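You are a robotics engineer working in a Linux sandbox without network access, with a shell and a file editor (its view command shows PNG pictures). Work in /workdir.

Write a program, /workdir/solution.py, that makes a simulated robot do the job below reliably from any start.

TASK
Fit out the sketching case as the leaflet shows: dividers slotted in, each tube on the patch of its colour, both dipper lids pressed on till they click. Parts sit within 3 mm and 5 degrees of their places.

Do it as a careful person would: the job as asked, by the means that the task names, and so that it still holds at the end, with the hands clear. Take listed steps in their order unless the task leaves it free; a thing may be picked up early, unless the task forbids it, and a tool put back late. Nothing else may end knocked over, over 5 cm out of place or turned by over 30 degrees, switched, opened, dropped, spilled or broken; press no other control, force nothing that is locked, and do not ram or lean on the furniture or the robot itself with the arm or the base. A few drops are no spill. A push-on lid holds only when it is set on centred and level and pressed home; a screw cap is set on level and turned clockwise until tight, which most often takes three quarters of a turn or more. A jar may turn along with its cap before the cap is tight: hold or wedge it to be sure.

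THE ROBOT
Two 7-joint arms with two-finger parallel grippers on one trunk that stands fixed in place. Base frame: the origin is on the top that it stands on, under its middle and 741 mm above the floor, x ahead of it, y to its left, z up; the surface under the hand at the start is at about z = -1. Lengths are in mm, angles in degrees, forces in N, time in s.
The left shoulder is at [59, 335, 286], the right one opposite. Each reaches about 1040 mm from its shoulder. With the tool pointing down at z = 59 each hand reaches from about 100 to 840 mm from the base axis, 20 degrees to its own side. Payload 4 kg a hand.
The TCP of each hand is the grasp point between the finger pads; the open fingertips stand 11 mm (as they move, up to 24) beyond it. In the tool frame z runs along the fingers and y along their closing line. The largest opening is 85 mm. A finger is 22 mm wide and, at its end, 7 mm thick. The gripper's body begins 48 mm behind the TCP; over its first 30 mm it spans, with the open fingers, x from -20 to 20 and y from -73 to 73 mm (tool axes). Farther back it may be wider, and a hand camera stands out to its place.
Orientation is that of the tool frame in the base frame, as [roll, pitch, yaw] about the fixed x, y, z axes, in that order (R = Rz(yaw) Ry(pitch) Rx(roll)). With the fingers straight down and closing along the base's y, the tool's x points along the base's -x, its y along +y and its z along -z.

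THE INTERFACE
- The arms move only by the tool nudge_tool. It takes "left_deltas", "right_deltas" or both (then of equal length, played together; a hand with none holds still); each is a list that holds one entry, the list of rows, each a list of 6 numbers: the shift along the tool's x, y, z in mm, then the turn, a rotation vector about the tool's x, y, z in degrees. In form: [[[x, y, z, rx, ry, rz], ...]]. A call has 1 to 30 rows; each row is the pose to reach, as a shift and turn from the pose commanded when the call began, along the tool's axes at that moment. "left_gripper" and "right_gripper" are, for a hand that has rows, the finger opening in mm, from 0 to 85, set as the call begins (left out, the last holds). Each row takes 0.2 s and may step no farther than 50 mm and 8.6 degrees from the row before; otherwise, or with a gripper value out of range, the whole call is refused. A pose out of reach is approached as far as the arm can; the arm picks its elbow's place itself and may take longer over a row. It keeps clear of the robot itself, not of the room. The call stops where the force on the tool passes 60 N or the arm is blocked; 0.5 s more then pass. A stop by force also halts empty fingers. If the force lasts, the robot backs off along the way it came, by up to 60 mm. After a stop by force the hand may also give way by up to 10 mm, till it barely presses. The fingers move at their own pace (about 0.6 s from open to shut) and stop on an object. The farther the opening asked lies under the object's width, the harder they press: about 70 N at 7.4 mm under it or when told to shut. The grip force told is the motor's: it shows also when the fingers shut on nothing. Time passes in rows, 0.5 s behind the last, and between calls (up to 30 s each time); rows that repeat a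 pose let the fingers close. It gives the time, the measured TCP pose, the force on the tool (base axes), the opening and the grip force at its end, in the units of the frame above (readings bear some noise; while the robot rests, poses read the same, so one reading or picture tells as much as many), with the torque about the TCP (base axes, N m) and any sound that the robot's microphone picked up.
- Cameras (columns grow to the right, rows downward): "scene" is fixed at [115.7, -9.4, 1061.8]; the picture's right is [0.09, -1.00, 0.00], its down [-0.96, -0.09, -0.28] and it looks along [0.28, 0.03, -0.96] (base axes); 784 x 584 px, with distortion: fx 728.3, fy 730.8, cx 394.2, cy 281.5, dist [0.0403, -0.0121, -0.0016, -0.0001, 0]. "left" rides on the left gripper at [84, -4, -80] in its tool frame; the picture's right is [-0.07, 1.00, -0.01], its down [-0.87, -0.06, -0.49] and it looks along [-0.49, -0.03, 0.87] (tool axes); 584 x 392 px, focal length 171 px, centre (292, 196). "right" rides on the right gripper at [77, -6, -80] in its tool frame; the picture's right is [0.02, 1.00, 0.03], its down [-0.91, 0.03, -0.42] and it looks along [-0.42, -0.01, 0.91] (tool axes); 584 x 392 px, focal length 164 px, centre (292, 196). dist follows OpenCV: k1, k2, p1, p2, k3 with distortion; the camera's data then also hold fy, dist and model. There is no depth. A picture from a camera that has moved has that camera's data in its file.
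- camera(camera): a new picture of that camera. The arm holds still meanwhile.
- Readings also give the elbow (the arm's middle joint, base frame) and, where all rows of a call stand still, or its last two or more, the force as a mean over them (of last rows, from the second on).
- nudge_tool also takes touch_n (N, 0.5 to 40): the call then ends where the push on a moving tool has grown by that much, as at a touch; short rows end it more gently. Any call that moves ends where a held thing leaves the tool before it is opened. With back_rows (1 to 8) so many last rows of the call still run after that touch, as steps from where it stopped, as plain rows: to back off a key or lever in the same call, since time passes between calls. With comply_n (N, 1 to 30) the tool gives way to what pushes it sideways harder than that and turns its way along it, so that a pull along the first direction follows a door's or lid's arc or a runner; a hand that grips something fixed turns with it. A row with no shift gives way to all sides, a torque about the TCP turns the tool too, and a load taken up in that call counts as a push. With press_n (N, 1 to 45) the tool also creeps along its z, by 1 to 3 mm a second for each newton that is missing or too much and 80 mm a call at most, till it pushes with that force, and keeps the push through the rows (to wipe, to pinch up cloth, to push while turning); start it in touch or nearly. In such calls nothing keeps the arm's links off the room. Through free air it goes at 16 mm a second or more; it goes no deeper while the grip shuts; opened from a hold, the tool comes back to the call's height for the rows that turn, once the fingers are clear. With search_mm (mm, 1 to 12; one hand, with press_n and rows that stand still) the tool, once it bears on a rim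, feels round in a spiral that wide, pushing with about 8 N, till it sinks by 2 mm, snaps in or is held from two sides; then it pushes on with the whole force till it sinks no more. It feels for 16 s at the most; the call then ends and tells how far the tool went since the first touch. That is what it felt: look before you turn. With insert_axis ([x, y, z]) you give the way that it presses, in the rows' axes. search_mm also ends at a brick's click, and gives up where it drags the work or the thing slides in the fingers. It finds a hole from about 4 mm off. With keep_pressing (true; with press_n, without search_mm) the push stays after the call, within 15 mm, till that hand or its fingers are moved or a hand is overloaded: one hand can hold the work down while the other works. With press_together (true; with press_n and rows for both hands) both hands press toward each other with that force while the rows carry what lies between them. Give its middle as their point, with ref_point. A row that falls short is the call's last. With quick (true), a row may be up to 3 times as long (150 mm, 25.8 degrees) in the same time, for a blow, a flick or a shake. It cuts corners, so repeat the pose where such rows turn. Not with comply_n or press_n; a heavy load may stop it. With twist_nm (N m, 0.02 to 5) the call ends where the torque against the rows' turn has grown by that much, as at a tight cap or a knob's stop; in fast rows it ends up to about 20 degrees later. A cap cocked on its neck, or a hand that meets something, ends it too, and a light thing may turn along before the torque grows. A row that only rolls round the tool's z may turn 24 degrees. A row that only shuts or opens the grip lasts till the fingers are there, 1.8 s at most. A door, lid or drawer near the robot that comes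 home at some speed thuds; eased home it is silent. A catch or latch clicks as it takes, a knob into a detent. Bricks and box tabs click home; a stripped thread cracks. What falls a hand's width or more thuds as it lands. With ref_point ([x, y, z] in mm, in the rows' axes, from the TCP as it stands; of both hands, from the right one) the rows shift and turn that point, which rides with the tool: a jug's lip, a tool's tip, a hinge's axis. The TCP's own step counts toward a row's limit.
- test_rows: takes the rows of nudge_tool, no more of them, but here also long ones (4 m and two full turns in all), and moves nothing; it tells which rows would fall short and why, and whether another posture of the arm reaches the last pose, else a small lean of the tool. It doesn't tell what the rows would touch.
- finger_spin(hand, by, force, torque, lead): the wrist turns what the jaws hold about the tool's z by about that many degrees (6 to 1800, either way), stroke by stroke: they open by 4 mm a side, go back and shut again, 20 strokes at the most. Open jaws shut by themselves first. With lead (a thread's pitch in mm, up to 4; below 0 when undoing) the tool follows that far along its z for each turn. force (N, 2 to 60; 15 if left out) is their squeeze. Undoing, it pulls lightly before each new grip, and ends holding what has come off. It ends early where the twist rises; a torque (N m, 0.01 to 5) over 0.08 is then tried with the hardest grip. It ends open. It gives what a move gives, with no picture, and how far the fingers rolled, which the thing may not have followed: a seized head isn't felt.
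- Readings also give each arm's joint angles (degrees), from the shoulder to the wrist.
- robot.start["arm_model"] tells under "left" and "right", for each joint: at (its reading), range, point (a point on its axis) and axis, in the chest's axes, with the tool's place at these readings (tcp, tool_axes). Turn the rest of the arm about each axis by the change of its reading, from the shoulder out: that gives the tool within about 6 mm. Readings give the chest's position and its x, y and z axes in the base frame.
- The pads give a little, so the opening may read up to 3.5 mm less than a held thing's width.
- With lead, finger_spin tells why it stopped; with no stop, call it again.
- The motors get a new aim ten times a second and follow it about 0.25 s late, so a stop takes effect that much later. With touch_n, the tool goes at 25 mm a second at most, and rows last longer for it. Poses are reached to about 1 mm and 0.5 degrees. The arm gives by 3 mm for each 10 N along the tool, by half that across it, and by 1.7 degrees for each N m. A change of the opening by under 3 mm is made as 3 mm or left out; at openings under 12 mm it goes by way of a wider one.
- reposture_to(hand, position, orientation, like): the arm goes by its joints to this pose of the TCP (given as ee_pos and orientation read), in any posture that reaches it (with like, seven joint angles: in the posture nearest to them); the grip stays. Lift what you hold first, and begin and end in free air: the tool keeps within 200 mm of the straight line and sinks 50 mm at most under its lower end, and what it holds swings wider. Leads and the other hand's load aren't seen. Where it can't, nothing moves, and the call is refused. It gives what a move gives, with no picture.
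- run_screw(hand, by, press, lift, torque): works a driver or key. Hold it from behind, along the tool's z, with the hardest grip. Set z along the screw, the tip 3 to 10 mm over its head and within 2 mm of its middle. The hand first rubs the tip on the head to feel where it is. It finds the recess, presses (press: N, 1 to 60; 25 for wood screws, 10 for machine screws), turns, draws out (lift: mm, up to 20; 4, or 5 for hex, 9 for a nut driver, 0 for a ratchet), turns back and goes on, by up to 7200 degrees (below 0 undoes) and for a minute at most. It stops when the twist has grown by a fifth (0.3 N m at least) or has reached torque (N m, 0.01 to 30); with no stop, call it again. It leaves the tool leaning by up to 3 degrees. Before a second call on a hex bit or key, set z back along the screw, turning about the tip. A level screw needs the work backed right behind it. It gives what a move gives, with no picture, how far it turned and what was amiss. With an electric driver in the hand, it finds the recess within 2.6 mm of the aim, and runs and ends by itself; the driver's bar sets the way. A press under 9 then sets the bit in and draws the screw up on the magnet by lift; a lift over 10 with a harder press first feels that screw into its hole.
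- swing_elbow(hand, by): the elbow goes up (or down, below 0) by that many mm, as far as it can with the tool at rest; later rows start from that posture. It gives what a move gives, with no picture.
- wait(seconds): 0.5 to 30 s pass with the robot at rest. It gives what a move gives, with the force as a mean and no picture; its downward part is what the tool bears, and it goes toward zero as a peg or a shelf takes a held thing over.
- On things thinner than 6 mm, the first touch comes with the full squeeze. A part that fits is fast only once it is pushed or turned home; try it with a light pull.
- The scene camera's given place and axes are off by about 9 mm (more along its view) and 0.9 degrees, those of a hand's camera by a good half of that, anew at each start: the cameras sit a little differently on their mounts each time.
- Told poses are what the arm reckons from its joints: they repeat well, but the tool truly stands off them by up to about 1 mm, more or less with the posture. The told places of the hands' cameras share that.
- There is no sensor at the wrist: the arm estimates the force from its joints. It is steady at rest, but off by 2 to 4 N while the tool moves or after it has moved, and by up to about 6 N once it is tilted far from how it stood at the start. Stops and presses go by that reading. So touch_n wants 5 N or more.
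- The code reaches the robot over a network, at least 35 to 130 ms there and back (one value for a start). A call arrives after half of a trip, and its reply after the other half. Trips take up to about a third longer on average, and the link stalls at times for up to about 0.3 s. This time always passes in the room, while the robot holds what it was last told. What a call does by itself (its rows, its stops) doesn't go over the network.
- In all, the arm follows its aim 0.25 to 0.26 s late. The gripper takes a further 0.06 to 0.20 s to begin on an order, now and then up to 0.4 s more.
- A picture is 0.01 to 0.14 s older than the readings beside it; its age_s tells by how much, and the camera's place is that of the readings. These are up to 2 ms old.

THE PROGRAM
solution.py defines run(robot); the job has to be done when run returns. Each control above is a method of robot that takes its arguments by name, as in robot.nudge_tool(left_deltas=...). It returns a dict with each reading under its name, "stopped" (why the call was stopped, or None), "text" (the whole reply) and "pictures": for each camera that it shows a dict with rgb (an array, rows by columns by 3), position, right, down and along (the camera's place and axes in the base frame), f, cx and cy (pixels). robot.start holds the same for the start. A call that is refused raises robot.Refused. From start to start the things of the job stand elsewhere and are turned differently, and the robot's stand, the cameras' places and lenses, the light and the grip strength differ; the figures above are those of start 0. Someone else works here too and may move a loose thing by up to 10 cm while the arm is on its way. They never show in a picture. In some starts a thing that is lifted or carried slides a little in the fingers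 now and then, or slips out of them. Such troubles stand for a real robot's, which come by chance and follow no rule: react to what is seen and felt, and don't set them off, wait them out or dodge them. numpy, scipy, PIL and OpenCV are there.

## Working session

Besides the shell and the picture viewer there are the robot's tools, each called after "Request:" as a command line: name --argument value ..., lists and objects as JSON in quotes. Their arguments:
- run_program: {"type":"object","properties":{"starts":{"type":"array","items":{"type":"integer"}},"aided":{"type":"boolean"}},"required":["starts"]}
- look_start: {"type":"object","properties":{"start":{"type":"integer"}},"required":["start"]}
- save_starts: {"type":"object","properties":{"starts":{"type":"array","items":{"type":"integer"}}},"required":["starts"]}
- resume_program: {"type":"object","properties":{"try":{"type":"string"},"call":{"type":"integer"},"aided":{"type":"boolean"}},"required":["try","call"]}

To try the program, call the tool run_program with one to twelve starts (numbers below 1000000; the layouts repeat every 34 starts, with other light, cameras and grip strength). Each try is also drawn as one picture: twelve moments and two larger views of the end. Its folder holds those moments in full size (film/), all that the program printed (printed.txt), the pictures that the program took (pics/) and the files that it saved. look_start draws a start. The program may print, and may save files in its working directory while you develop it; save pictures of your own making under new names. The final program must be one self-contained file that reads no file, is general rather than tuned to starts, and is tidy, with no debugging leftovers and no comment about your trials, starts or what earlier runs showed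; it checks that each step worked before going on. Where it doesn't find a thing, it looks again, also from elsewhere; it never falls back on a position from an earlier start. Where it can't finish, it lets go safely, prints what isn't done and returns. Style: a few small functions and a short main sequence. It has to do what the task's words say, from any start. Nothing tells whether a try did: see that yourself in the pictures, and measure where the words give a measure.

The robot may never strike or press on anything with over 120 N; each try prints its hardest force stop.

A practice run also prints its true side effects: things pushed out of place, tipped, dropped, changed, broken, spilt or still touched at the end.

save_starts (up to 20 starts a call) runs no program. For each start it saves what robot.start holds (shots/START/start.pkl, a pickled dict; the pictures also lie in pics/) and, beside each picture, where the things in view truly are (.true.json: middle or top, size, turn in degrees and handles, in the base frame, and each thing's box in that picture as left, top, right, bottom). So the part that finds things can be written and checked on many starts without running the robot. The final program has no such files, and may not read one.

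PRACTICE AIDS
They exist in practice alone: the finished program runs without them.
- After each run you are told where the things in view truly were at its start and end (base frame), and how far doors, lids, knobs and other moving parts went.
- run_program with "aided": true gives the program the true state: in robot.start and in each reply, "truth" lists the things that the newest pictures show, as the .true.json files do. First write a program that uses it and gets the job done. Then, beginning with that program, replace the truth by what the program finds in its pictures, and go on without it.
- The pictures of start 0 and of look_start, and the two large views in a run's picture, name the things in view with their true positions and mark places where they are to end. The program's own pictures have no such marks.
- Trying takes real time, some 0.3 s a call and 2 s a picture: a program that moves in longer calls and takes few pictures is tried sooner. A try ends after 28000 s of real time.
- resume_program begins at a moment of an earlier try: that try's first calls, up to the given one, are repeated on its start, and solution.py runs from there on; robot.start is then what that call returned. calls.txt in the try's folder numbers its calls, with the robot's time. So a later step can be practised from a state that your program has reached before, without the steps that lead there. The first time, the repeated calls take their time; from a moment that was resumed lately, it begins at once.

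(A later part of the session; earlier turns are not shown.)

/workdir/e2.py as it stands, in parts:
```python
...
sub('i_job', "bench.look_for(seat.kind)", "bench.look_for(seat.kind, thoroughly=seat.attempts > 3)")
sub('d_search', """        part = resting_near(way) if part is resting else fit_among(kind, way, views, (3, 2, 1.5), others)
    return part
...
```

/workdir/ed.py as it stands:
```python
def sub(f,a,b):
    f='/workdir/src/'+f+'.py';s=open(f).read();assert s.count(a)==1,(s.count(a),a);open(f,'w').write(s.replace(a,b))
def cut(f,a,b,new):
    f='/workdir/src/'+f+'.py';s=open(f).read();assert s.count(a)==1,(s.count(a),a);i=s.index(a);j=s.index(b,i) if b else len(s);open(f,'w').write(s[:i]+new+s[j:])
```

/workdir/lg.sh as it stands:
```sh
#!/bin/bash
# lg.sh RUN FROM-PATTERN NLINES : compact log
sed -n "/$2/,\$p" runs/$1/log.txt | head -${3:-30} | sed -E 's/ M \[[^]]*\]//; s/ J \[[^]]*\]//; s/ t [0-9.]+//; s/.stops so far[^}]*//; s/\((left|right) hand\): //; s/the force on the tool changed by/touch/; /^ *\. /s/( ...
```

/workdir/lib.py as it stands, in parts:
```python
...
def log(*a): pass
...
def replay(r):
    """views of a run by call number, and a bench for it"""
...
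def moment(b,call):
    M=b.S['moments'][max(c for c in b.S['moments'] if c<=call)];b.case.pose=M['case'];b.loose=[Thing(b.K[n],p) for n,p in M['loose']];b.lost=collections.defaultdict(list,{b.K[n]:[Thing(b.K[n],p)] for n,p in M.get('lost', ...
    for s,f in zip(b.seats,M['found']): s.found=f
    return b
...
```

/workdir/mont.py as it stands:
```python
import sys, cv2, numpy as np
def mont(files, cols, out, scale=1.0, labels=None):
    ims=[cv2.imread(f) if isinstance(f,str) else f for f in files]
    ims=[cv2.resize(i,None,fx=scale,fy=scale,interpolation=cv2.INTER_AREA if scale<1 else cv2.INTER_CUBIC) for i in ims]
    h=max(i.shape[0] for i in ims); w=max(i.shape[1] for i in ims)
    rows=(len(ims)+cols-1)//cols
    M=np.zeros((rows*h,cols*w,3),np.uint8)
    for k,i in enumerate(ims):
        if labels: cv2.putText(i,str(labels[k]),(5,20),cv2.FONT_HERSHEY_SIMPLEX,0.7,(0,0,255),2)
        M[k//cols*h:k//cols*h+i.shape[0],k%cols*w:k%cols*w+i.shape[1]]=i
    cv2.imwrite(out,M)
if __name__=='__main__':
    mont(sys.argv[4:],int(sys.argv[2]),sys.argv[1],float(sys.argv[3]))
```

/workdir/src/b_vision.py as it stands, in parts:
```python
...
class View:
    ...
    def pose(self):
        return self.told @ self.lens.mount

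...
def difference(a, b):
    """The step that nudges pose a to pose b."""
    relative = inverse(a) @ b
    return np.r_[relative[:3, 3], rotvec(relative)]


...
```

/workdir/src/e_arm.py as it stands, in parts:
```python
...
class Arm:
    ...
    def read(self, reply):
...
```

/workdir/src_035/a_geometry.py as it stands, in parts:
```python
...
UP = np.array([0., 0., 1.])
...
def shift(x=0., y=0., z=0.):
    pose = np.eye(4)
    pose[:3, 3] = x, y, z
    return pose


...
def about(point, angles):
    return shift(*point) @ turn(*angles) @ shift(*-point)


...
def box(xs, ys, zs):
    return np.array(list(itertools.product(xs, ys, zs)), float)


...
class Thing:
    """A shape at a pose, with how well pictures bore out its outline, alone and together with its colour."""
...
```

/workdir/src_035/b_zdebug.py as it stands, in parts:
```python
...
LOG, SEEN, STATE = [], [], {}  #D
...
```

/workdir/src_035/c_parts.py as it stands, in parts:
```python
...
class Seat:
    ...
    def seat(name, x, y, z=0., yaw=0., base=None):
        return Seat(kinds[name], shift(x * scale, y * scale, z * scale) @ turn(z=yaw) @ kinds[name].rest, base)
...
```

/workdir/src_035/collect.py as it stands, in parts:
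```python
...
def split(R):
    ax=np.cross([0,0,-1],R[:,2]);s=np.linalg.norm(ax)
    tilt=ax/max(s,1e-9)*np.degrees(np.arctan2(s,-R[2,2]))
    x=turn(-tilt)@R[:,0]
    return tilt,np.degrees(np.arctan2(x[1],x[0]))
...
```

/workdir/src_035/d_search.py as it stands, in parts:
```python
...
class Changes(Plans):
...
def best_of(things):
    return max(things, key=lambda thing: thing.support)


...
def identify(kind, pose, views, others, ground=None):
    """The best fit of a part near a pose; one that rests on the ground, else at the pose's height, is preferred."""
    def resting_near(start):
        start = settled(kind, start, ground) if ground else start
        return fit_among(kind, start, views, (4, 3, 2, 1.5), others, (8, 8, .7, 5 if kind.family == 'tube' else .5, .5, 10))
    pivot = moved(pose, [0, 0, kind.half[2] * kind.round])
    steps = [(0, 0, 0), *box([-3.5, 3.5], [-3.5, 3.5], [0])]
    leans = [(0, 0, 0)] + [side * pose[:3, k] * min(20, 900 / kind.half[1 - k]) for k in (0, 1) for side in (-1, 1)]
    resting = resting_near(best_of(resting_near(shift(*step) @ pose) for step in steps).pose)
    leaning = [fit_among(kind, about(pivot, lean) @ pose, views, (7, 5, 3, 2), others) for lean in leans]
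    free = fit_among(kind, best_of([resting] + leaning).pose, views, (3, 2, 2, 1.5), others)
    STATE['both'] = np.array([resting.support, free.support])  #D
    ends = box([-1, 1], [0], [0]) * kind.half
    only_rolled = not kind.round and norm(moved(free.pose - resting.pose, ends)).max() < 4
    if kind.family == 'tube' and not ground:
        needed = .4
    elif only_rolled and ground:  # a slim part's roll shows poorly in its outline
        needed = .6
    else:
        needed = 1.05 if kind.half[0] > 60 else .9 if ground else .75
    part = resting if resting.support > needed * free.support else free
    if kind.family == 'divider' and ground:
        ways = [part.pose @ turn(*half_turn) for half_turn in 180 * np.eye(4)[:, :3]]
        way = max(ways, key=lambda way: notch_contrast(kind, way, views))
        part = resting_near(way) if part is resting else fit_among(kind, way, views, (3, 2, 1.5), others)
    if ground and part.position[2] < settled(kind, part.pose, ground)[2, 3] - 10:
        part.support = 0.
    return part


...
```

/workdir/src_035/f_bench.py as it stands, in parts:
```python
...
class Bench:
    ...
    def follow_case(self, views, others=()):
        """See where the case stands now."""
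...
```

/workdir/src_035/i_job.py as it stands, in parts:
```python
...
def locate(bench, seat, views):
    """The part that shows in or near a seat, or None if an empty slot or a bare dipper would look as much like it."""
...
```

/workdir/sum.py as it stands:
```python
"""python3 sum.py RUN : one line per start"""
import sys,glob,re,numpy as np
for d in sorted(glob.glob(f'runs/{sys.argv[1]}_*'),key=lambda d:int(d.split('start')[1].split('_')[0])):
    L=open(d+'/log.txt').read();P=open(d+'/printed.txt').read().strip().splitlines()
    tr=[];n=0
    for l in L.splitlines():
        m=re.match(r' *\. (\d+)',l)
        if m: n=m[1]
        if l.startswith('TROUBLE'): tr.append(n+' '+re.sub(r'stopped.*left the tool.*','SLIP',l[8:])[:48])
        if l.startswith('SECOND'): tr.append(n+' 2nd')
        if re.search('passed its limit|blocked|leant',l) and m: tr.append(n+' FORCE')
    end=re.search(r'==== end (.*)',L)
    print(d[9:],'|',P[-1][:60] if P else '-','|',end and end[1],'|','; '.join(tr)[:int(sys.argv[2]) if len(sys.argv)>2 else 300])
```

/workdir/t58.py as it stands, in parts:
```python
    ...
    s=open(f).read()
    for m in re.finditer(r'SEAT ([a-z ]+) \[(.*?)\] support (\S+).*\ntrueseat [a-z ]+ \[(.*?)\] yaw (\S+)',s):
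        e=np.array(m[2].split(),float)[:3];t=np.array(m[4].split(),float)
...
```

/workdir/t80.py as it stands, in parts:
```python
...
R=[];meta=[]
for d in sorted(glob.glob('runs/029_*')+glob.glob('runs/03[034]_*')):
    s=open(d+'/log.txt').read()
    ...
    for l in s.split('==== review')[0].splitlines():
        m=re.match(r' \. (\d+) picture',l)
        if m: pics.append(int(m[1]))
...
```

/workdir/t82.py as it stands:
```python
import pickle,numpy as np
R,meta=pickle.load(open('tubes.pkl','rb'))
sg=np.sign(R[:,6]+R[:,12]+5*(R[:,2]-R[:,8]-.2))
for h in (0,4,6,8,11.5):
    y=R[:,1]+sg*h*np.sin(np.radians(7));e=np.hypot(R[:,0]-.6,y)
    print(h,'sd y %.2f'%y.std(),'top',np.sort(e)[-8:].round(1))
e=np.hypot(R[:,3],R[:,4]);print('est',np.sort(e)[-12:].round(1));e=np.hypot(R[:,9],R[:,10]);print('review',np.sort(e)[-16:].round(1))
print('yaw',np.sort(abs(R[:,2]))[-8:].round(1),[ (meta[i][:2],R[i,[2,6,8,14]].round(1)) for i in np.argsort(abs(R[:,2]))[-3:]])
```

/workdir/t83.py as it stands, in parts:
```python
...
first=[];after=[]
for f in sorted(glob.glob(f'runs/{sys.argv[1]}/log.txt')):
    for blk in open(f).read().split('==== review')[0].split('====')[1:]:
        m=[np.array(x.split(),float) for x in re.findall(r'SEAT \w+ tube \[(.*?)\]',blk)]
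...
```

Request:
run_program --starts '[307,308,314,315,317,318,319,321,326,329,330,334]' --aided true

```text
start 307: the program ran to its end; ended at 1691 s after 1026 calls; force stops 0; side effects: none; picture: runs/036_start307/film.png
truly, at the start (base frame, mm): long divider middle [469.0, 241.0, 20.0], turned 7.0 degrees; long divider middle [465.0, 276.0, 20.0], turned -173.0 degrees; short divider middle [460.0, 315.0, 20.0], turned -173.0 degrees; short divider middle [456.0, 353.0, 20.0], turned -173.0 degrees; short divider middle [451.0, 391.0, 20.0], turned -173.0 degrees; short divider middle [447.0, 429.0, 20.0], turned 7.0 degrees; yellow gouache tube middle [469.0, -233.0, 13.0], turned 171.0 degrees; red gouache tube middle [408.0, -250.0, 13.0], turned -172.0 degrees; blue gouache tube middle [269.0, -135.0, 2.0], turned 15.0 degrees; green gouache tube middle [288.0, -261.0, 9.0], turned -32.0 degrees; white gouache tube middle [585.0, -251.0, 13.0], turned 121.0 degrees; water dipper middle [448.0, -102.0, 17.0], turned 93.0 degrees; travel brush middle [310.0, 342.0, 15.0], turned 97.0 degrees; water dipper middle [597.0, -168.0, 17.0], turned -3.0 degrees; travel brush middle [261.0, 336.0, 15.0], turned 97.0 degrees; round sponge middle [340.0, -157.0, 14.0]
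truly, at the end (base frame, mm): long divider middle [461.0, 71.0, 18.0], turned -83.0 degrees; long divider middle [410.0, 65.0, 18.0], turned -83.0 degrees; short divider middle [494.0, -2.0, 18.0], turned 7.0 degrees; short divider middle [488.0, 48.0, 18.0], turned 7.0 degrees; short divider middle [482.0, 99.0, 18.0], turned 7.0 degrees; short divider middle [476.0, 150.0, 18.0], turned 7.0 degrees; yellow gouache tube middle [502.0, 179.0, 19.0], turned -85.0 degrees; red gouache tube middle [508.0, 127.0, 19.0], turned -82.0 degrees; blue gouache tube middle [514.0, 76.0, 19.0], turned -83.0 degrees; green gouache tube middle [521.0, 26.0, 19.0], turned -83.0 degrees; white gouache tube middle [526.0, -25.0, 19.0], turned -82.0 degrees; water dipper middle [424.0, 169.0, 22.0], turned 107.0 degrees; travel brush middle [391.0, 63.0, 26.0], turned -83.0 degrees; water dipper middle [431.0, 119.0, 22.0], turned 14.0 degrees; travel brush middle [371.0, 60.0, 26.0], turned -83.0 degrees; round sponge middle [435.0, 67.0, 20.0]
The case is fitted out.

start 308: the program ran to its end; ended at 1248 s after 794 calls; force stops 0; side effects: none; picture: runs/036_start308/film.png
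truly, at the start (base frame, mm): long divider middle [470.0, 179.0, 29.0], turned -5.0 degrees; long divider middle [473.0, 216.0, 29.0], turned 175.0 degrees; short divider middle [477.0, 257.0, 29.0], turned -5.0 degrees; short divider middle [480.0, 298.0, 29.0], turned -5.0 degrees; short divider middle [484.0, 338.0, 29.0], turned -5.0 degrees; short divider middle [487.0, 378.0, 29.0], turned -5.0 degrees; yellow gouache tube middle [295.0, -334.0, 22.0], turned -10.0 degrees; red gouache tube middle [596.0, -354.0, 17.0], turned 112.0 degrees; blue gouache tube middle [233.0, -321.0, 22.0], turned 144.0 degrees; green gouache tube middle [463.0, -328.0, 22.0], turned -135.0 degrees; white gouache tube middle [380.0, -349.0, 22.0], turned 48.0 degrees; water dipper middle [202.0, -305.0, 26.0], turned -73.0 degrees; travel brush middle [326.0, 318.0, 24.0], turned 85.0 degrees; water dipper middle [213.0, -246.0, 26.0], turned -18.0 degrees; travel brush middle [275.0, 322.0, 24.0], turned 85.0 degrees; round sponge middle [527.0, -262.0, 23.0]
truly, at the end (base frame, mm): long divider middle [426.0, 4.0, 27.0], turned -95.0 degrees; long divider middle [370.0, 10.0, 27.0], turned -95.0 degrees; short divider middle [444.0, -79.0, 27.0], turned -5.0 degrees; short divider middle [448.0, -25.0, 27.0], turned -5.0 degrees; short divider middle [453.0, 29.0, 27.0], turned -5.0 degrees; short divider middle [458.0, 83.0, 27.0], turned -5.0 degrees; yellow gouache tube middle [491.0, 107.0, 28.0], turned -94.0 degrees; red gouache tube middle [486.0, 53.0, 28.0], turned -93.0 degrees; blue gouache tube middle [482.0, -2.0, 28.0], turned -93.0 degrees; green gouache tube middle [477.0, -54.0, 28.0], turned -96.0 degrees; white gouache tube middle [471.0, -109.0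, 28.0], turned -94.0 degrees; water dipper middle [402.0, 60.0, 32.0], turned -73.0 degrees; travel brush middle [351.0, 10.0, 36.0], turned -95.0 degrees; water dipper middle [408.0, 115.0, 32.0], turned -16.0 degrees; travel brush middle [329.0, 12.0, 36.0], turned -95.0 degrees; round sponge middle [398.0, 6.0, 29.0]
The case is fitted out.

start 314: the program ran to its end; ended at 1413 s after 839 calls; force stops 0; side effects: none; picture: runs/036_start314/film.png
truly, at the start (base frame, mm): long divider middle [487.0, -168.0, 26.0], turned 6.0 degrees; long divider middle [491.0, -204.0, 26.0], turned 6.0 degrees; short divider middle [495.0, -243.0, 26.0], turned -174.0 degrees; short divider middle [499.0, -281.0, 26.0], turned -174.0 degrees; short divider middle [504.0, -320.0, 26.0], turned 6.0 degrees; short divider middle [508.0, -358.0, 26.0], turned 6.0 degrees; yellow gouache tube middle [411.0, 343.0, 19.0], turned -77.0 degrees; red gouache tube middle [273.0, 298.0, 15.0], turned -76.0 degrees; blue gouache tube middle [499.0, 367.0, 19.0], turned -161.0 degrees; green gouache tube middle [633.0, 298.0, 19.0], turned 176.0 degrees; white gouache tube middle [566.0, 338.0, 19.0], turned 11.0 degrees; water dipper middle [645.0, 206.0, 23.0], turned 25.0 degrees; travel brush middle [647.0, -272.0, 21.0], turned -84.0 degrees; water dipper middle [356.0, 164.0, 23.0], turned 92.0 degrees; travel brush middle [696.0, -267.0, 21.0], turned -84.0 degrees; round sponge middle [388.0, 245.0, 20.0]
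truly, at the end (base frame, mm): long divider middle [497.0, 3.0, 24.0], turned -84.0 degrees; long divider middle [550.0, 9.0, 24.0], turned 96.0 degrees; short divider middle [464.0, 78.0, 24.0], turned -174.0 degrees; short divider middle [471.0, 26.0, 24.0], turned -174.0 degrees; short divider middle [476.0, -25.0, 24.0], turned -174.0 degrees; short divider middle [481.0, -76.0, 24.0], turned -174.0 degrees; yellow gouache tube middle [455.0, -105.0, 25.0], turned 93.0 degrees; red gouache tube middle [449.0, -54.0, 25.0], turned 95.0 degrees; blue gouache tube middle [443.0, -1.0, 25.0], turned 97.0 degrees; green gouache tube middle [439.0, 49.0, 25.0], turned 95.0 degrees; white gouache tube middle [432.0, 101.0, 25.0], turned 96.0 degrees; water dipper middle [529.0, -44.0, 28.0], turned 23.0 degrees; travel brush middle [568.0, 12.0, 32.0], turned 96.0 degrees; water dipper middle [535.0, -97.0, 28.0], turned 65.0 degrees; travel brush middle [589.0, 14.0, 32.0], turned 96.0 degrees; round sponge middle [523.0, 7.0, 26.0]
The case is fitted out.

start 315: the program ran to its end; ended at 1316 s after 831 calls; force stops 0; side effects: none; picture: runs/036_start315/film.png
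truly, at the start (base frame, mm): long divider middle [496.0, 198.0, 25.0], turned 2.0 degrees; long divider middle [495.0, 234.0, 25.0], turned -178.0 degrees; short divider middle [493.0, 274.0, 25.0], turned -178.0 degrees; short divider middle [484.0, 305.0, 25.0], turned -172.0 degrees; short divider middle [491.0, 351.0, 25.0], turned 2.0 degrees; short divider middle [489.0, 390.0, 25.0], turned 2.0 degrees; yellow gouache tube middle [467.0, -321.0, 18.0], turned 157.0 degrees; red gouache tube middle [536.0, -293.0, 18.0], turned -5.0 degrees; blue gouache tube middle [275.0, -335.0, 8.0], turned 10.0 degrees; green gouache tube middle [629.0, -299.0, 18.0], turned -15.0 degrees; white gouache tube middle [409.0, -294.0, 18.0], turned 156.0 degrees; water dipper middle [642.0, -193.0, 21.0], turned -70.0 degrees; travel brush middle [343.0, 314.0, 19.0], turned 92.0 degrees; water dipper middle [541.0, -196.0, 21.0], turned 59.0 degrees; travel brush middle [294.0, 312.0, 19.0], turned 92.0 degrees; round sponge middle [485.0, -209.0, 19.0]
truly, at the end (base frame, mm): long divider middle [476.0, 27.0, 23.0], turned 92.0 degrees; long divider middle [422.0, 26.0, 23.0], turned -88.0 degrees; short divider middle [503.0, -50.0, 23.0], turned 2.0 degrees; short divider middle [501.0, 2.0, 23.0], turned 2.0 degrees; short divider middle [498.0, 54.0, 23.0], turned 2.0 degrees; short divider middle [497.0, 106.0, 23.0], turned 2.0 degrees; yellow gouache tube middle [525.0, 132.0, 24.0], turned -88.0 degrees; red gouache tube middle [527.0, 81.0, 24.0], turned -88.0 degrees; blue gouache tube middle [530.0, 28.0, 24.0], turned -88.0 degrees; green gouache tube middle [531.0, -23.0, 24.0], turned -86.0 degrees; white gouache tube middle [533.0, -75.0, 24.0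], turned -87.0 degrees; water dipper middle [446.0, 78.0, 27.0], turned -70.0 degrees; travel brush middle [403.0, 25.0, 30.0], turned -88.0 degrees; water dipper middle [446.0, 129.0, 27.0], turned 121.0 degrees; travel brush middle [382.0, 23.0, 30.0], turned -88.0 degrees; round sponge middle [448.0, 25.0, 25.0]
The case is fitted out.

start 317: the program ran to its end; ended at 1429 s after 874 calls; force stops 0; side effects: none; picture: runs/036_start317/film.png
truly, at the start (base frame, mm): long divider middle [369.0, 231.0, 30.0], turned -176.0 degrees; long divider middle [366.0, 267.0, 30.0], turned -176.0 degrees; short divider middle [363.0, 308.0, 30.0], turned 4.0 degrees; short divider middle [360.0, 347.0, 30.0], turned -176.0 degrees; short divider middle [356.0, 386.0, 30.0], turned -176.0 degrees; short divider middle [353.0, 425.0, 30.0], turned -176.0 degrees; yellow gouache tube middle [286.0, -273.0, 23.0], turned 173.0 degrees; red gouache tube middle [509.0, -286.0, 23.0], turned -122.0 degrees; blue gouache tube middle [208.0, -316.0, 23.0], turned -170.0 degrees; green gouache tube middle [398.0, -345.0, 12.0], turned 97.0 degrees; white gouache tube middle [376.0, -256.0, 23.0], turned 133.0 degrees; water dipper middle [166.0, -71.0, 27.0], turned -6.0 degrees; travel brush middle [209.0, 342.0, 25.0], turned -86.0 degrees; water dipper middle [501.0, -167.0, 27.0], turned -91.0 degrees; travel brush middle [159.0, 338.0, 25.0], turned 94.0 degrees; round sponge middle [433.0, -180.0, 24.0]
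truly, at the end (base frame, mm): long divider middle [354.0, 57.0, 28.0], turned -86.0 degrees; long divider middle [300.0, 52.0, 28.0], turned -86.0 degrees; short divider middle [384.0, -20.0, 28.0], turned 5.0 degrees; short divider middle [380.0, 32.0, 28.0], turned 5.0 degrees; short divider middle [377.0, 84.0, 28.0], turned 4.0 degrees; short divider middle [372.0, 137.0, 28.0], turned 4.0 degrees; yellow gouache tube middle [401.0, 165.0, 29.0], turned -84.0 degrees; red gouache tube middle [403.0, 113.0, 29.0], turned -83.0 degrees; blue gouache tube middle [409.0, 62.0, 29.0], turned -84.0 degrees; green gouache tube middle [413.0, 7.0, 29.0], turned -84.0 degrees; white gouache tube middle [416.0, -43.0, 29.0], turned -84.0 degrees; water dipper middle [318.0, 158.0, 33.0], turned 3.0 degrees; travel brush middle [281.0, 50.0, 36.0], turned -86.0 degrees; water dipper middle [324.0, 107.0, 33.0], turned -76.0 degrees; travel brush middle [260.0, 48.0, 36.0], turned -86.0 degrees; round sponge middle [327.0, 54.0, 30.0]
The case is fitted out.

start 318: the program ran to its end; ended at 1296 s after 816 calls; force stops 0; side effects: none; picture: runs/036_start318/film.png
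truly, at the start (base frame, mm): long divider middle [395.0, 230.0, 24.0], turned -170.0 degrees; long divider middle [392.0, 272.0, 27.0], turned -174.0 degrees; short divider middle [388.0, 311.0, 27.0], turned 6.0 degrees; short divider middle [384.0, 349.0, 27.0], turned 6.0 degrees; short divider middle [380.0, 387.0, 27.0], turned -174.0 degrees; short divider middle [376.0, 425.0, 27.0], turned -174.0 degrees; yellow gouache tube middle [310.0, -214.0, 21.0], turned 88.0 degrees; red gouache tube middle [547.0, -264.0, 21.0], turned 66.0 degrees; blue gouache tube middle [236.0, -342.0, 11.0], turned -121.0 degrees; green gouache tube middle [450.0, -259.0, 21.0], turned 159.0 degrees; white gouache tube middle [385.0, -252.0, 21.0], turned 158.0 degrees; water dipper middle [541.0, 112.0, 24.0], turned -83.0 degrees; travel brush middle [237.0, 340.0, 22.0], turned 96.0 degrees; water dipper middle [572.0, -167.0, 24.0], turned -174.0 degrees; travel brush middle [189.0, 335.0, 22.0], turned 96.0 degrees; round sponge middle [476.0, -150.0, 22.0]
truly, at the end (base frame, mm): long divider middle [386.0, 66.0, 25.0], turned -84.0 degrees; long divider middle [333.0, 62.0, 25.0], turned 96.0 degrees; short divider middle [417.0, -7.0, 25.0], turned 6.0 degrees; short divider middle [412.0, 44.0, 25.0], turned 6.0 degrees; short divider middle [407.0, 95.0, 25.0], turned 6.0 degrees; short divider middle [402.0, 145.0, 25.0], turned 6.0 degrees; yellow gouache tube middle [428.0, 173.0, 26.0], turned -82.0 degrees; red gouache tube middle [433.0, 122.0, 26.0], turned -84.0 degrees; blue gouache tube middle [439.0, 72.0, 26.0], turned -84.0 degrees; green gouache tube middle [445.0, 22.0, 26.0], turned -84.0 degrees; white gouache tube middle [450.0, -30.0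, 26.0], turned -83.0 degrees; water dipper middle [349.0, 165.0, 30.0], turned -52.0 degrees; travel brush middle [315.0, 58.0, 33.0], turned -84.0 degrees; water dipper middle [354.0, 114.0, 30.0], turned -143.0 degrees; travel brush middle [295.0, 56.0, 33.0], turned -84.0 degrees; round sponge middle [360.0, 64.0, 27.0]
The case is fitted out.

start 319: the program ran to its end; ended at 1308 s after 877 calls; force stops 0; side effects: none; picture: runs/036_start319/film.png
truly, at the start (base frame, mm): long divider middle [464.0, 208.0, 30.0], turned -177.0 degrees; long divider middle [462.0, 244.0, 30.0], turned -177.0 degrees; short divider middle [460.0, 285.0, 30.0], turned 3.0 degrees; short divider middle [458.0, 325.0, 30.0], turned 3.0 degrees; short divider middle [456.0, 364.0, 30.0], turned -177.0 degrees; short divider middle [454.0, 404.0, 30.0], turned 3.0 degrees; yellow gouache tube middle [382.0, -301.0, 23.0], turned 7.0 degrees; red gouache tube middle [645.0, -247.0, 18.0], turned 142.0 degrees; blue gouache tube middle [277.0, -300.0, 23.0], turned 145.0 degrees; green gouache tube middle [529.0, -284.0, 23.0], turned -26.0 degrees; white gouache tube middle [449.0, -297.0, 23.0], turned 157.0 degrees; water dipper middle [519.0, -216.0, 26.0], turned -18.0 degrees; travel brush middle [306.0, 324.0, 24.0], turned 93.0 degrees; water dipper middle [609.0, -73.0, 26.0], turned -114.0 degrees; travel brush middle [256.0, 315.0, 24.0], turned 93.0 degrees; round sponge middle [270.0, -213.0, 24.0]
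truly, at the end (base frame, mm): long divider middle [444.0, 32.0, 28.0], turned 93.0 degrees; long divider middle [390.0, 29.0, 28.0], turned 93.0 degrees; short divider middle [472.0, -46.0, 28.0], turned 3.0 degrees; short divider middle [470.0, 6.0, 28.0], turned 3.0 degrees; short divider middle [468.0, 60.0, 28.0], turned 3.0 degrees; short divider middle [465.0, 113.0, 28.0], turned 3.0 degrees; yellow gouache tube middle [493.0, 141.0, 29.0], turned -88.0 degrees; red gouache tube middle [496.0, 87.0, 29.0], turned -87.0 degrees; blue gouache tube middle [498.0, 33.0, 29.0], turned -88.0 degrees; green gouache tube middle [502.0, -18.0, 29.0], turned -91.0 degrees; white gouache tube middle [504.0, -71.0, 29.0], turned -86.0 degrees; water dipper middle [415.0, 85.0, 32.0], turned -3.0 degrees; travel brush middle [370.0, 28.0, 36.0], turned -87.0 degrees; water dipper middle [412.0, 137.0, 32.0], turned -86.0 degrees; travel brush middle [349.0, 26.0, 36.0], turned -87.0 degrees; round sponge middle [416.0, 32.0, 30.0]
The case is fitted out.

start 321: the program ran to its end; ended at 1413 s after 856 calls; force stops 0; side effects: none; picture: runs/036_start321/film.png
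truly, at the start (base frame, mm): long divider middle [391.0, 187.0, 23.0], turned 0.0 degrees; long divider middle [391.0, 225.0, 23.0], turned -180.0 degrees; short divider middle [391.0, 267.0, 23.0], turned 0.0 degrees; short divider middle [391.0, 308.0, 23.0], turned -180.0 degrees; short divider middle [391.0, 348.0, 23.0], turned -180.0 degrees; short divider middle [390.0, 389.0, 23.0], turned -180.0 degrees; yellow gouache tube middle [437.0, -328.0, 16.0], turned 84.0 degrees; red gouache tube middle [339.0, -317.0, 16.0], turned 20.0 degrees; blue gouache tube middle [177.0, -226.0, 16.0], turned 33.0 degrees; green gouache tube middle [207.0, -310.0, 16.0], turned -30.0 degrees; white gouache tube middle [283.0, -358.0, 16.0], turned 179.0 degrees; water dipper middle [184.0, -117.0, 19.0], turned 44.0 degrees; travel brush middle [235.0, 314.0, 17.0], turned 90.0 degrees; water dipper middle [398.0, -209.0, 19.0], turned -79.0 degrees; travel brush middle [183.0, 314.0, 18.0], turned -90.0 degrees; round sponge middle [503.0, -173.0, 17.0]
truly, at the end (base frame, mm): long divider middle [363.0, 9.0, 21.0], turned -90.0 degrees; long divider middle [307.0, 8.0, 21.0], turned 90.0 degrees; short divider middle [389.0, -73.0, 21.0], turned 0.0 degrees; short divider middle [388.0, -19.0, 21.0], turned 0.0 degrees; short divider middle [388.0, 36.0, 21.0], turned 0.0 degrees; short divider middle [388.0, 90.0, 21.0], turned 0.0 degrees; yellow gouache tube middle [420.0, 117.0, 22.0], turned -91.0 degrees; red gouache tube middle [420.0, 63.0, 22.0], turned -90.0 degrees; blue gouache tube middle [421.0, 8.0, 22.0], turned -91.0 degrees; green gouache tube middle [419.0, -45.0, 22.0], turned -91.0 degrees; white gouache tube middle [421.0, -101.0, 22.0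], turned -90.0 degrees; water dipper middle [335.0, 117.0, 25.0], turned 44.0 degrees; travel brush middle [287.0, 7.0, 29.0], turned -90.0 degrees; water dipper middle [336.0, 64.0, 25.0], turned -48.0 degrees; travel brush middle [266.0, 7.0, 29.0], turned -90.0 degrees; round sponge middle [335.0, 8.0, 23.0]
The case is fitted out.

start 326: the program ran to its end; ended at 1254 s after 832 calls; force stops 0; side effects: none; picture: runs/036_start326/film.png
truly, at the start (base frame, mm): long divider middle [496.0, 165.0, 26.0], turned 175.0 degrees; long divider middle [499.0, 202.0, 26.0], turned 175.0 degrees; short divider middle [502.0, 244.0, 26.0], turned 175.0 degrees; short divider middle [505.0, 284.0, 26.0], turned -5.0 degrees; short divider middle [509.0, 325.0, 26.0], turned 175.0 degrees; short divider middle [512.0, 365.0, 26.0], turned 175.0 degrees; yellow gouache tube middle [556.0, -344.0, 19.0], turned -15.0 degrees; red gouache tube middle [401.0, -354.0, 19.0], turned -151.0 degrees; blue gouache tube middle [326.0, -317.0, 19.0], turned -19.0 degrees; green gouache tube middle [465.0, -363.0, 19.0], turned -156.0 degrees; white gouache tube middle [231.0, -302.0, 19.0], turned 77.0 degrees; water dipper middle [529.0, -239.0, 23.0], turned 146.0 degrees; travel brush middle [351.0, 304.0, 21.0], turned 85.0 degrees; water dipper middle [232.0, -231.0, 23.0], turned -70.0 degrees; travel brush middle [299.0, 308.0, 21.0], turned -95.0 degrees; round sponge middle [442.0, -204.0, 20.0]
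truly, at the end (base frame, mm): long divider middle [453.0, -11.0, 24.0], turned 85.0 degrees; long divider middle [398.0, -7.0, 24.0], turned 85.0 degrees; short divider middle [472.0, -95.0, 24.0], turned -5.0 degrees; short divider middle [476.0, -41.0, 24.0], turned -5.0 degrees; short divider middle [480.0, 13.0, 24.0], turned -5.0 degrees; short divider middle [486.0, 68.0, 24.0], turned -4.0 degrees; yellow gouache tube middle [518.0, 92.0, 25.0], turned -93.0 degrees; red gouache tube middle [514.0, 37.0, 25.0], turned -93.0 degrees; blue gouache tube middle [510.0, -16.0, 25.0], turned -95.0 degrees; green gouache tube middle [506.0, -71.0, 25.0], turned -93.0 degrees; white gouache tube middle [501.0, -124.0, 25.0], turned -95.0 degrees; water dipper middle [436.0, 99.0, 29.0], turned 175.0 degrees; travel brush middle [378.0, -6.0, 33.0], turned -95.0 degrees; water dipper middle [431.0, 45.0, 29.0], turned -69.0 degrees; travel brush middle [356.0, -4.0, 32.0], turned -95.0 degrees; round sponge middle [426.0, -8.0, 26.0]
The case is fitted out.

start 329: the program ran to its end; ended at 1408 s after 847 calls; force stops 0; side effects: none; picture: runs/036_start329/film.png
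truly, at the start (base frame, mm): long divider middle [452.0, 242.0, 22.0], turned -175.0 degrees; long divider middle [449.0, 278.0, 22.0], turned -175.0 degrees; short divider middle [445.0, 317.0, 22.0], turned 5.0 degrees; short divider middle [442.0, 356.0, 22.0], turned -175.0 degrees; short divider middle [439.0, 394.0, 22.0], turned -175.0 degrees; short divider middle [435.0, 433.0, 22.0], turned -175.0 degrees; yellow gouache tube middle [530.0, -269.0, 16.0], turned 160.0 degrees; red gouache tube middle [655.0, -278.0, 10.0], turned 137.0 degrees; blue gouache tube middle [252.0, -299.0, 5.0], turned 179.0 degrees; green gouache tube middle [438.0, -261.0, 16.0], turned -11.0 degrees; white gouache tube middle [305.0, -124.0, 16.0], turned -152.0 degrees; water dipper middle [493.0, -115.0, 19.0], turned 3.0 degrees; travel brush middle [294.0, 350.0, 17.0], turned 95.0 degrees; water dipper middle [644.0, -169.0, 8.0], turned -2.0 degrees; travel brush middle [245.0, 346.0, 17.0], turned -85.0 degrees; round sponge middle [276.0, -202.0, 17.0]
truly, at the end (base frame, mm): long divider middle [439.0, 72.0, 20.0], turned -85.0 degrees; long divider middle [386.0, 68.0, 20.0], turned -85.0 degrees; short divider middle [469.0, -4.0, 20.0], turned 5.0 degrees; short divider middle [465.0, 48.0, 20.0], turned 5.0 degrees; short divider middle [461.0, 100.0, 20.0], turned 5.0 degrees; short divider middle [456.0, 151.0, 20.0], turned 5.0 degrees; yellow gouache tube middle [484.0, 180.0, 21.0], turned -87.0 degrees; red gouache tube middle [487.0, 127.0, 21.0], turned -83.0 degrees; blue gouache tube middle [493.0, 76.0, 21.0], turned -87.0 degrees; green gouache tube middle [497.0, 25.0, 21.0], turned -84.0 degrees; white gouache tube middle [501.0, -27.0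, 21.0], turned -86.0 degrees; water dipper middle [403.0, 171.0, 25.0], turned 50.0 degrees; travel brush middle [367.0, 65.0, 28.0], turned -85.0 degrees; water dipper middle [408.0, 121.0, 25.0], turned 16.0 degrees; travel brush middle [347.0, 63.0, 28.0], turned -85.0 degrees; round sponge middle [412.0, 69.0, 22.0]
The case is fitted out.

start 330: the program ran to its end; ended at 1506 s after 859 calls; force stops 0; side effects: none; picture: runs/036_start330/film.png
truly, at the start (base frame, mm): long divider middle [475.0, 181.0, 26.0], turned 179.0 degrees; long divider middle [475.0, 219.0, 26.0], turned 179.0 degrees; short divider middle [476.0, 261.0, 26.0], turned 179.0 degrees; short divider middle [474.0, 308.0, 26.0], turned 5.0 degrees; short divider middle [477.0, 342.0, 26.0], turned 179.0 degrees; short divider middle [478.0, 383.0, 26.0], turned -1.0 degrees; yellow gouache tube middle [243.0, -361.0, 19.0], turned 173.0 degrees; red gouache tube middle [406.0, -327.0, 19.0], turned -166.0 degrees; blue gouache tube middle [346.0, -341.0, 19.0], turned -175.0 degrees; green gouache tube middle [497.0, -343.0, 19.0], turned -1.0 degrees; white gouache tube middle [570.0, -344.0, 19.0], turned 148.0 degrees; water dipper middle [217.0, -247.0, 17.0], turned -160.0 degrees; travel brush middle [320.0, 311.0, 21.0], turned -91.0 degrees; water dipper middle [596.0, -117.0, 23.0], turned 69.0 degrees; travel brush middle [268.0, 312.0, 21.0], turned -91.0 degrees; round sponge middle [221.0, 23.0, 15.0]
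truly, at the end (base frame, mm): long divider middle [443.0, 2.0, 24.0], turned 89.0 degrees; long divider middle [386.0, 4.0, 24.0], turned 89.0 degrees; short divider middle [466.0, -81.0, 24.0], turned -1.0 degrees; short divider middle [467.0, -25.0, 24.0], turned -1.0 degrees; short divider middle [468.0, 29.0, 24.0], turned -1.0 degrees; short divider middle [469.0, 84.0, 24.0], turned -1.0 degrees; yellow gouache tube middle [501.0, 110.0, 25.0], turned -90.0 degrees; red gouache tube middle [500.0, 55.0, 25.0], turned -91.0 degrees; blue gouache tube middle [499.0, 1.0, 25.0], turned -90.0 degrees; green gouache tube middle [499.0, -54.0, 25.0], turned -89.0 degrees; white gouache tube middle [496.0, -108.0, 25.0], turned -92.0 degrees; water dipper middle [416.0, 58.0, 29.0], turned 168.0 degrees; travel brush middle [367.0, 2.0, 33.0], turned -91.0 degrees; water dipper middle [417.0, 112.0, 29.0], turned 40.0 degrees; travel brush middle [345.0, 3.0, 32.0], turned -91.0 degrees; round sponge middle [413.0, 2.0, 26.0]
The case is fitted out.

start 334: the program ran to its end; ended at 2327 s after 989 calls; force stops 0; side effects: none; picture: runs/036_start334/film.png
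truly, at the start (base frame, mm): long divider middle [537.0, 175.0, 25.0], turned 175.0 degrees; long divider middle [540.0, 210.0, 25.0], turned 175.0 degrees; short divider middle [544.0, 249.0, 25.0], turned -5.0 degrees; short divider middle [547.0, 288.0, 25.0], turned 175.0 degrees; short divider middle [550.0, 326.0, 25.0], turned 175.0 degrees; short divider middle [553.0, 365.0, 25.0], turned -5.0 degrees; yellow gouache tube middle [385.0, -290.0, 18.0], turned 22.0 degrees; red gouache tube middle [662.0, -305.0, 9.0], turned 38.0 degrees; blue gouache tube middle [263.0, -241.0, 13.0], turned 124.0 degrees; green gouache tube middle [458.0, -328.0, 18.0], turned -161.0 degrees; white gouache tube middle [551.0, -307.0, 18.0], turned -14.0 degrees; water dipper middle [485.0, -179.0, 22.0], turned 140.0 degrees; travel brush middle [401.0, 307.0, 20.0], turned 85.0 degrees; water dipper middle [563.0, -226.0, 22.0], turned -95.0 degrees; travel brush middle [352.0, 311.0, 20.0], turned -95.0 degrees; round sponge middle [592.0, -398.0, 13.0]
truly, at the end (base frame, mm): long divider middle [496.0, 8.0, 23.0], turned -95.0 degrees; long divider middle [443.0, 13.0, 23.0], turned 85.0 degrees; short divider middle [514.0, -70.0, 23.0], turned -5.0 degrees; short divider middle [518.0, -20.0, 23.0], turned -5.0 degrees; short divider middle [522.0, 32.0, 23.0], turned -5.0 degrees; short divider middle [526.0, 83.0, 23.0], turned -5.0 degrees; yellow gouache tube middle [385.0, -290.0, 18.0], turned 22.0 degrees; red gouache tube middle [663.0, -305.0, 9.0], turned 38.0 degrees; blue gouache tube middle [263.0, -241.0, 13.0], turned 124.0 degrees; green gouache tube middle [458.0, -328.0, 18.0], turned -161.0 degrees; white gouache tube middle [541.0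, -93.0, 24.0], turned -83.0 degrees; water dipper middle [485.0, -179.0, 22.0], turned 140.0 degrees; travel brush middle [401.0, 307.0, 20.0], turned 85.0 degrees; water dipper middle [563.0, -226.0, 22.0], turned -95.0 degrees; travel brush middle [352.0, 311.0, 20.0], turned -95.0 degrees; round sponge middle [592.0, -398.0, 13.0]
Cannot go on: given up
Not done: white tube, green tube, blue tube, red tube, yellow tube, dipper, dipper, lid, lid, soap, tape, sponge, brush, brush
```

```bash
cd /workdir; python3 sum.py 036 330; sed -i "s/glob.glob('runs\/029_\*')+glob.glob('runs\/03\[034\]_\*')/glob.glob('runs\/'+sys.argv[1])/" t79.py t80.py; python3 t79.py '036_*'; python3 t80.py '036_*' >/dev/null; python3 t82.py; ./lg.sh 036_start334 "==== white tube" 1400 150 | grep -v "^ \. " | grep -v "^true\|^case\|^hold\|^amount" | head -60
```

```text
start307 | The case is fitted out. | call 1025 cpu 287.86 MB 323 | 145 short divider SLIP; 174 short divider SLIP; 223 2nd; 416 green tube SLIP; 781 2nd; 958 2nd
start308 | The case is fitted out. | call 794 cpu 221.03 MB 324 | 705 brush SLIP
start314 | The case is fitted out. | call 839 cpu 263.8 MB 326 | 90 long divider SLIP; 146 long divider SLIP; 289 2nd
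start315 | The case is fitted out. | call 831 cpu 218.86 MB 333 | 296 green tube it is no longer there
start317 | The case is fitted out. | call 874 cpu 263.34 MB 344 | 93 2nd; 432 yellow tube SLIP; 525 dipper it is no longer there
start318 | The case is fitted out. | call 816 cpu 190.44 MB 328 | 180 2nd; 245 2nd
start319 | The case is fitted out. | call 877 cpu 223.07 MB 333 | 243 short divider it is stuck; 266 2nd
start321 | The case is fitted out. | call 856 cpu 275.62 MB 327 | 207 2nd; 340 2nd; 789 brush the fingers shut on something else
start326 | The case is fitted out. | call 832 cpu 218.57 MB 330 | 
start329 | The case is fitted out. | call 847 cpu 217.88 MB 328 | 
start330 | The case is fitted out. | call 859 cpu 296.75 MB 332 | 240 2nd
start334 | Not done: white tube, green tube, blue tube, red tube, yello | None | 270 white tube it is not in its seat; 378 white tube it is not in its seat; 467 white tube neither hand can take it; 556 white tube it is not in its seat; 660 white tube neither hand can take it; 769 white tube it is not in its seat; 882 white tube neither hand can take it; 989 white tube it is not in its seat
036_start321 blue tube [ 2.2 -0.8] est [0.6 0.4]
tube 55 true [ 0.7  -0.32] [0.69 0.66] est [-0.12 -0.11] [0.59 0.51] diff sd [0.42 0.6 ] yaw 0.3 1.4 3.5
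dipper 22 true [ 0.28 -0.2 ] [0.82 0.77] est [-0.07  0.08] [0.58 0.55] diff sd [0.97 1.03] yaw 6.6 56.1 89.7
sponge 11 true [-0.22 -0.33] [0.56 0.81] est [-0.19 -0.19] [0.4  0.62] diff sd [0.4  0.43] yaw 38.9 76.7 89.7
brush 22 true [ 0.02 -0.9 ] [0.66 0.55] est [-0.13 -0.37] [0.32 0.55] diff sd [0.48 0.45] yaw -8.2 89.4 89.9
0 sd y 0.66 top [1.4 1.4 1.5 1.5 1.5 1.6 1.8 1.8]
4 sd y 0.52 top [1.3 1.4 1.4 1.5 1.6 1.6 1.7 1.8]
6 sd y 0.60 top [1.4 1.4 1.5 1.6 1.6 1.8 1.9 2. ]
8 sd y 0.76 top [1.6 1.6 1.6 1.7 1.8 2.  2.1 2.2]
11.5 sd y 1.11 top [1.9 1.9 1.9 2.1 2.2 2.4 2.5 2.6]
est [1.  1.  1.  1.1 1.1 1.1 1.1 1.2 1.2 1.2 1.2 1.3]
review [0.9 0.9 1.  1.  1.  1.  1.  1.  1.  1.1 1.1 1.2 1.3 1.3 1.4 1.5]
yaw [2.1 2.1 2.1 2.2 2.2 2.6 3.1 3.5] [(('036_start317', 'red tube'), array([2.6, 6.8, 0.7, 1.2])), (('036_start314', 'yellow tube'), array([-3.1, -2.1, -2. , -1.4])), (('036_start319', 'green tube'), array([-3.5, -7. , -2.5, -2.8]))]
==== white tube call 239 cpu 105.93 MB 327
plan right 7.29 30.5 tilt 1.37
seen white tube [ 83.1 -311. 2.9] yaw 80.1 tilt [9.8 2.2] support 0.71 moved [-0.37 0.26 -0.72 -1.35 -0.74 -0.18] [0.71 0.77] last 0.72 3
gripped white tube 0.3 37.8
down white tube [ -0.73 0.86 9.48 -0.18 -11.8 1.42] short 0.14
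SEAT white tube [ 1.16 3.94 -0.47 0.4 0.01 -2.89] support 0.16 empty 0.0
TROUBLE white tube it is not in its seat
==== retry call 270 cpu 108.11 MB 327
changes [309.]
examined [ 86.5 -324. 33. ] [276, 278, 280, 282] white tube [ 68. -332.1 6.9] yaw 90.0 tilt [-163.4 -7.8] support 0.11 true [ 7. 235. 6.] tilt 7
examined [ 52. -91.5 20. ] [285, 287, 289, 291] white tube [ 54.5 -98.4 8.8] yaw 12.9 tilt [ 42.8 164.1] support 0.40 true [-0. 1. 4.] tilt 7
examined [ 91. -283.5 -6. ] [294, 296, 298, 300] white tube [ 84.3 -284.2 15.3] yaw -103.0 tilt [22.8 29. ] support 0.04 true [-14. 188. -2.] tilt 7
examined [ 50.5 -109.5 7. ] [303, 305, 307, 309] white tube [ 54.5 -98.6 9.1] yaw 12.9 tilt [-0.5 -8.9] support 0.35 true [0. 1. 4.] tilt 7
examined [ 70. -315. -6.] [312, 314, 316, 318] white tube [ 69.6 -330.6 2.7] yaw 89.9 tilt [-169.3 -19.6] support 0.10 true [ 5. 233. 10.] tilt 7
examined [ 83.05 -310.98 2.94] [321, 323, 325, 327] white tube [ 77.9 -330.7 2.8] yaw 90.3 tilt [9.6 0.2] support 0.10 true [ -3. 234. 10.] tilt 7
 not white tube [-176.6 -331.2 -6.1] yaw 93.1 tilt [ 0.3 -2.6] support 0.27
 not white tube [ 14.2 -432.4 -12.8] yaw 4.9 tilt [ 8.2 -5.9] support 0.22
 not white tube [ 92. -432.3 -12.3] yaw 173.2 tilt [1.7 7.8] support 0.11
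SEAT white tube [ 4.09 -2.27 -0.44 -0.05 0.05 1.62] support 0.17 empty 0.0
TROUBLE white tube it is not in its seat
==== retry call 378 cpu 197.7 MB 327
changes [20.]
examined [ 54.33 -103.44 8.78] [384, 386, 388, 390] white tube [ 54.7 -98.6 8.8] yaw 12.8 tilt [ 40.2 165. ] support 0.39 true [-0. 1. 4.] tilt 7
examined [-269. -420. 33.] [393, 395, 399] white tube [-284.7 -419.5 27.2] yaw 175.5 tilt [-94.8 -13.1] support 0.20 true [366. 291. -14.] tilt 7
examined [-305. -414. -6.] [408, 413] white tube [-311.1 -423.6 2.5] yaw 175.4 tilt [70.8 16.1] support 0.25 true [392. 293. 11.] tilt 7
examined [-270.5 -402. 33. ] [417, 419, 423] white tube [-288. -414.1 15.1] yaw 173.5 tilt [73.5 3.9] support 0.22 true [368. 286. -2.] tilt 7
 not white tube [ 66.6 -432.7 -14.8] yaw 4.9 tilt [15.8 -7.6] support 0.23
 not white tube [ -59.5 -433. -12.7] yaw 6.5 tilt [ 0.7 -6.7] support 0.18
 not white tube [-176.7 -331. -7.8] yaw 94.0 tilt [-2. -3.1] support 0.00
TROUBLE white tube neither hand can take it
==== retry call 467 cpu 258.52 MB 327
changes [20. 16.]
examined [ 54.33 -103.44 8.78] [472, 474, 476, 478] white tube [ 54.5 -98.6 9. ] yaw 12.7 tilt [ 37.3 165.7] support 0.37 true [0. 1. 4.] tilt 7
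examined [-269. -420. 33.] [481, 483, 487] white tube [-284.2 -419.7 26.6] yaw 177.3 tilt [83.5 11.7] support 0.19 true [365. 292. -13.] tilt 7
examined [-305. -414. -6.] [496, 501] white tube [-304.2 -422.9 7.2] yaw 178.6 tilt [58.8 14.9] support 0.26 true [385. 293. 6.] tilt 7
examined [-270.5 -402. 33. ] [505, 507, 511] white tube [-288.2 -414.1 15.2] yaw 173.4 tilt [73.1 4.4] support 0.23 true [369. 286. -2.] tilt 7
 not white tube [ 39.7 -432.4 -12.7] yaw 5.3 tilt [ 5.5 -5.9] support 0.22
 not white tube [ 116.2 -430.5 -11.1] yaw 167.7 tilt [ 4.7 11.1] support 0.07
 not white tube [-176.1 -330.7 -8.3] yaw 93.6 tilt [-3.9 1. ] support 0.00
SEAT white tube [ 3.41 1.21 -0.51 0.3 -0.05 -7.56] support 0.19 empty 0.0
TROUBLE white tube it is not in its seat
==== retry call 556 cpu 312.73 MB 327
changes [17.]
examined [ 54.18 -103.77 9.15] [562, 564, 566, 568] white tube [ 54.4 -98.6 9.1] yaw 12.8 tilt [-0.1 -8.7] support 0.39 true [0. 1. 4.] tilt 7
examined [-300.5 -268.5 33. ] [571, 573, 575] white tube [-296. -265.6 52.9] yaw 150.4 tilt [-109.5 27. ] support 0.01 true [364. 137. -40.] tilt 7
examined [-273.5 -297. 33. ] [578, 580, 582] white tube [-268.9 -285. 34.9] yaw 153.9 tilt [52.5 17.4] support 0.03 true [338. 159. -22.] tilt 7
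examined [-279.5 -330. 7. ] [585, 587, 592, 594] white tube [-281.2 -338.4 12.3] yaw 85.5 tilt [-57. -10.4] support 0.04 true [355. 211. 1.] tilt 7
examined [-315.5 -304.5 -6. ] [599, 604, 606, 608] white tube [-315.7 -318.1 2.2] yaw -176.5 tilt [-29.2 16.1] support 0.03 true [388. 188. 11.] tilt 
examined [-296. -369. -6.] [613, 616] white tube [-310.9 -366.9 -9.1] yaw -179.8 tilt [25.9 -4.2] support 0.04 true [387. 237. 22.] tilt 7
 not white tube [-176.4 -330.9 -5.7] yaw 93.2 tilt [ 0.2 -2.9] support 0.28
 not white tube [ 14.7 -432.9 -13.6] yaw 5.9 tilt [ 7.1 -6.8] support 0.22
 not white tube [ 92.5 -432.6 -12.6] yaw 173.1 tilt [0.2 7.9] support 0.12
TROUBLE white tube neither hand can take it
==== retry call 660 cpu 392.37 MB 327
changes [17. 16.]
examined [ 54.18 -103.77 9.15] [665, 667, 669, 671] white tube [ 54.6 -98.5 9.1] yaw 13.0 tilt [-20. 170.2] support 0.37 true [-0. 1. 4.] tilt 7
examined [-300.5 -268.5 33. ] [674, 676, 678] white tube [-289.3 -267.7 46.5] yaw -28.1 tilt [ 68.1 -17.2] support 0.01 true [357. 140. -33.] tilt 7
examined [-273.5 -297. 33. ] [681, 683, 685] white tube [-264.8 -291.9 40.4] yaw -6.9 tilt [42.3 39.5] support 0.03 true [335. 166. -27.] tilt 7
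examined [-279.5 -330. 7. ] [688, 690, 695, 697] white tube [-283.5 -330.7 24.9] yaw 80.6 tilt [ 93.2 -125.9] support 0.05 true [357. 203. -12.] tilt 
examined [-315.5 -304.5 -6. ] [702, 707, 709, 711] white tube [-315. -317.6 1.7] yaw -173.2 tilt [-8.7 10.4] support 0.02 true [387. 187. 11.] tilt 7
```

```bash
cd /workdir && cat > e4.py <<'E'
from ed import *
sub('d_search', """    steps = [(0, 0, 0), *box([-3.5, 3.5], [-3.5, 3.5], [0])]
""", """    steps = [(0, 0, 0), *box([-3.5, 3.5], [-3.5, 3.5], [0])]
    yaws = np.array([0] if ground or kind.round else [0, -450, 450]) / kind.half[0]
    starts = [shift(*step) @ about(pivot, yaw * UP) @ pose for step in steps for yaw in yaws]
""")
sub('d_search', "best_of(resting_near(shift(*step) @ pose) for step in steps)", "best_of(map(resting_near, starts))")
E
python3 e4.py && cat > t84.py <<'E'
from lib import *
import re
STATE['truth']=[]
for d in sorted(glob.glob('runs/'+sys.argv[1])):
    b=replay(d[5:]);pics=[];n=0;t=time.time()
    for l in open(d+'/log.txt').read().split('==== review')[0].splitlines():
        m=re.match(r' \. (\d+) picture',l)
        if m: pics.append(int(m[1]))
        m=re.match(r'SEAT ([a-z ]+) \[(.*?)\] support (\S+)',l)
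        if m and not b.K[m[1]].round:
            moment(b,pics[-1]-1);seat=next(s for s in b.seats if s.found is None);V=[b.V[k] for k in pics[-3:]]
            if seat.kind.name!=m[1]: continue
            b.follow_case(V,[Thing(seat.kind,b.case.pose@seat.pose)]);part=locate(b,seat,V);n+=1;old=np.array(m[2].split(),float)
            new=part and difference(b.case.pose@seat.pose,part.pose)*seat.kind.fixable
            if part is None or abs(new-old)[[0,1,2,5]].max()>.8: print(d[5:],m[1],old,m[3],'->',new,part and round(part.support,2))
    print(d,n,'%.0fs'%(time.time()-t),flush=True)
E
(timeout 500 python3 t84.py '036_start3[01]*' > /tmp/a.txt 2>&1 &); timeout 500 python3 t84.py '036_start3[23]*'; sleep 45; cat /tmp/a.txt
```

```text
runs/036_start321 20 24s
runs/036_start326 19 29s
runs/036_start329 19 43s
036_start330 short divider [-0.05  0.63  0.09  0.02 -0.07 -0.21] 0.57 -> [-2.62  0.6   0.11 -0.1  -0.13 -0.18] 0.56
runs/036_start330 19 42s
036_start334 white tube [ 1.16  3.94 -0.47  0.4   0.01 -2.89] 0.16 -> [-0.17  4.95  0.66  2.4   0.07 12.68] 0.42
036_start334 white tube [ 4.09 -2.27 -0.44 -0.05  0.05  1.62] 0.17 -> [ 0.3   5.18  0.7   1.94  0.09 12.82] 0.39
036_start334 white tube [ 3.41  1.21 -0.51  0.3  -0.05 -7.56] 0.19 -> [ 0.41  5.03  0.05  0.46 -0.1  12.65] 0.4
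036_start334 white tube [ 4.22 -2.42 -0.42  0.74  0.03  1.91] 0.18 -> [ 0.37  5.21  0.62  0.84  0.02 12.53] 0.4
036_start334 white tube [ 2.15 -1.02 -0.09  0.84 -0.06  2.5 ] 0.14 -> [ 0.42  5.12  0.58  2.02  0.11 12.66] 0.39
runs/036_start334 11 8s
runs/036_start307 21 25s
runs/036_start308 17 22s
runs/036_start314 18 19s
runs/036_start315 18 21s
036_start317 short divider [ 0.27 -0.09  0.09 -1.03 -0.    0.29] 0.63 -> [-1.11 -0.08  0.13 -1.05 -0.04  0.27] 0.61
runs/036_start317 17 29s
runs/036_start318 17 19s
036_start319 short divider [-2.2  -1.2  -0.28  0.36 -0.01  0.3 ] 0.65 -> [-0.27 -1.22 -0.24  0.1  -0.03  0.29] 0.66
runs/036_start319 22 25s
```

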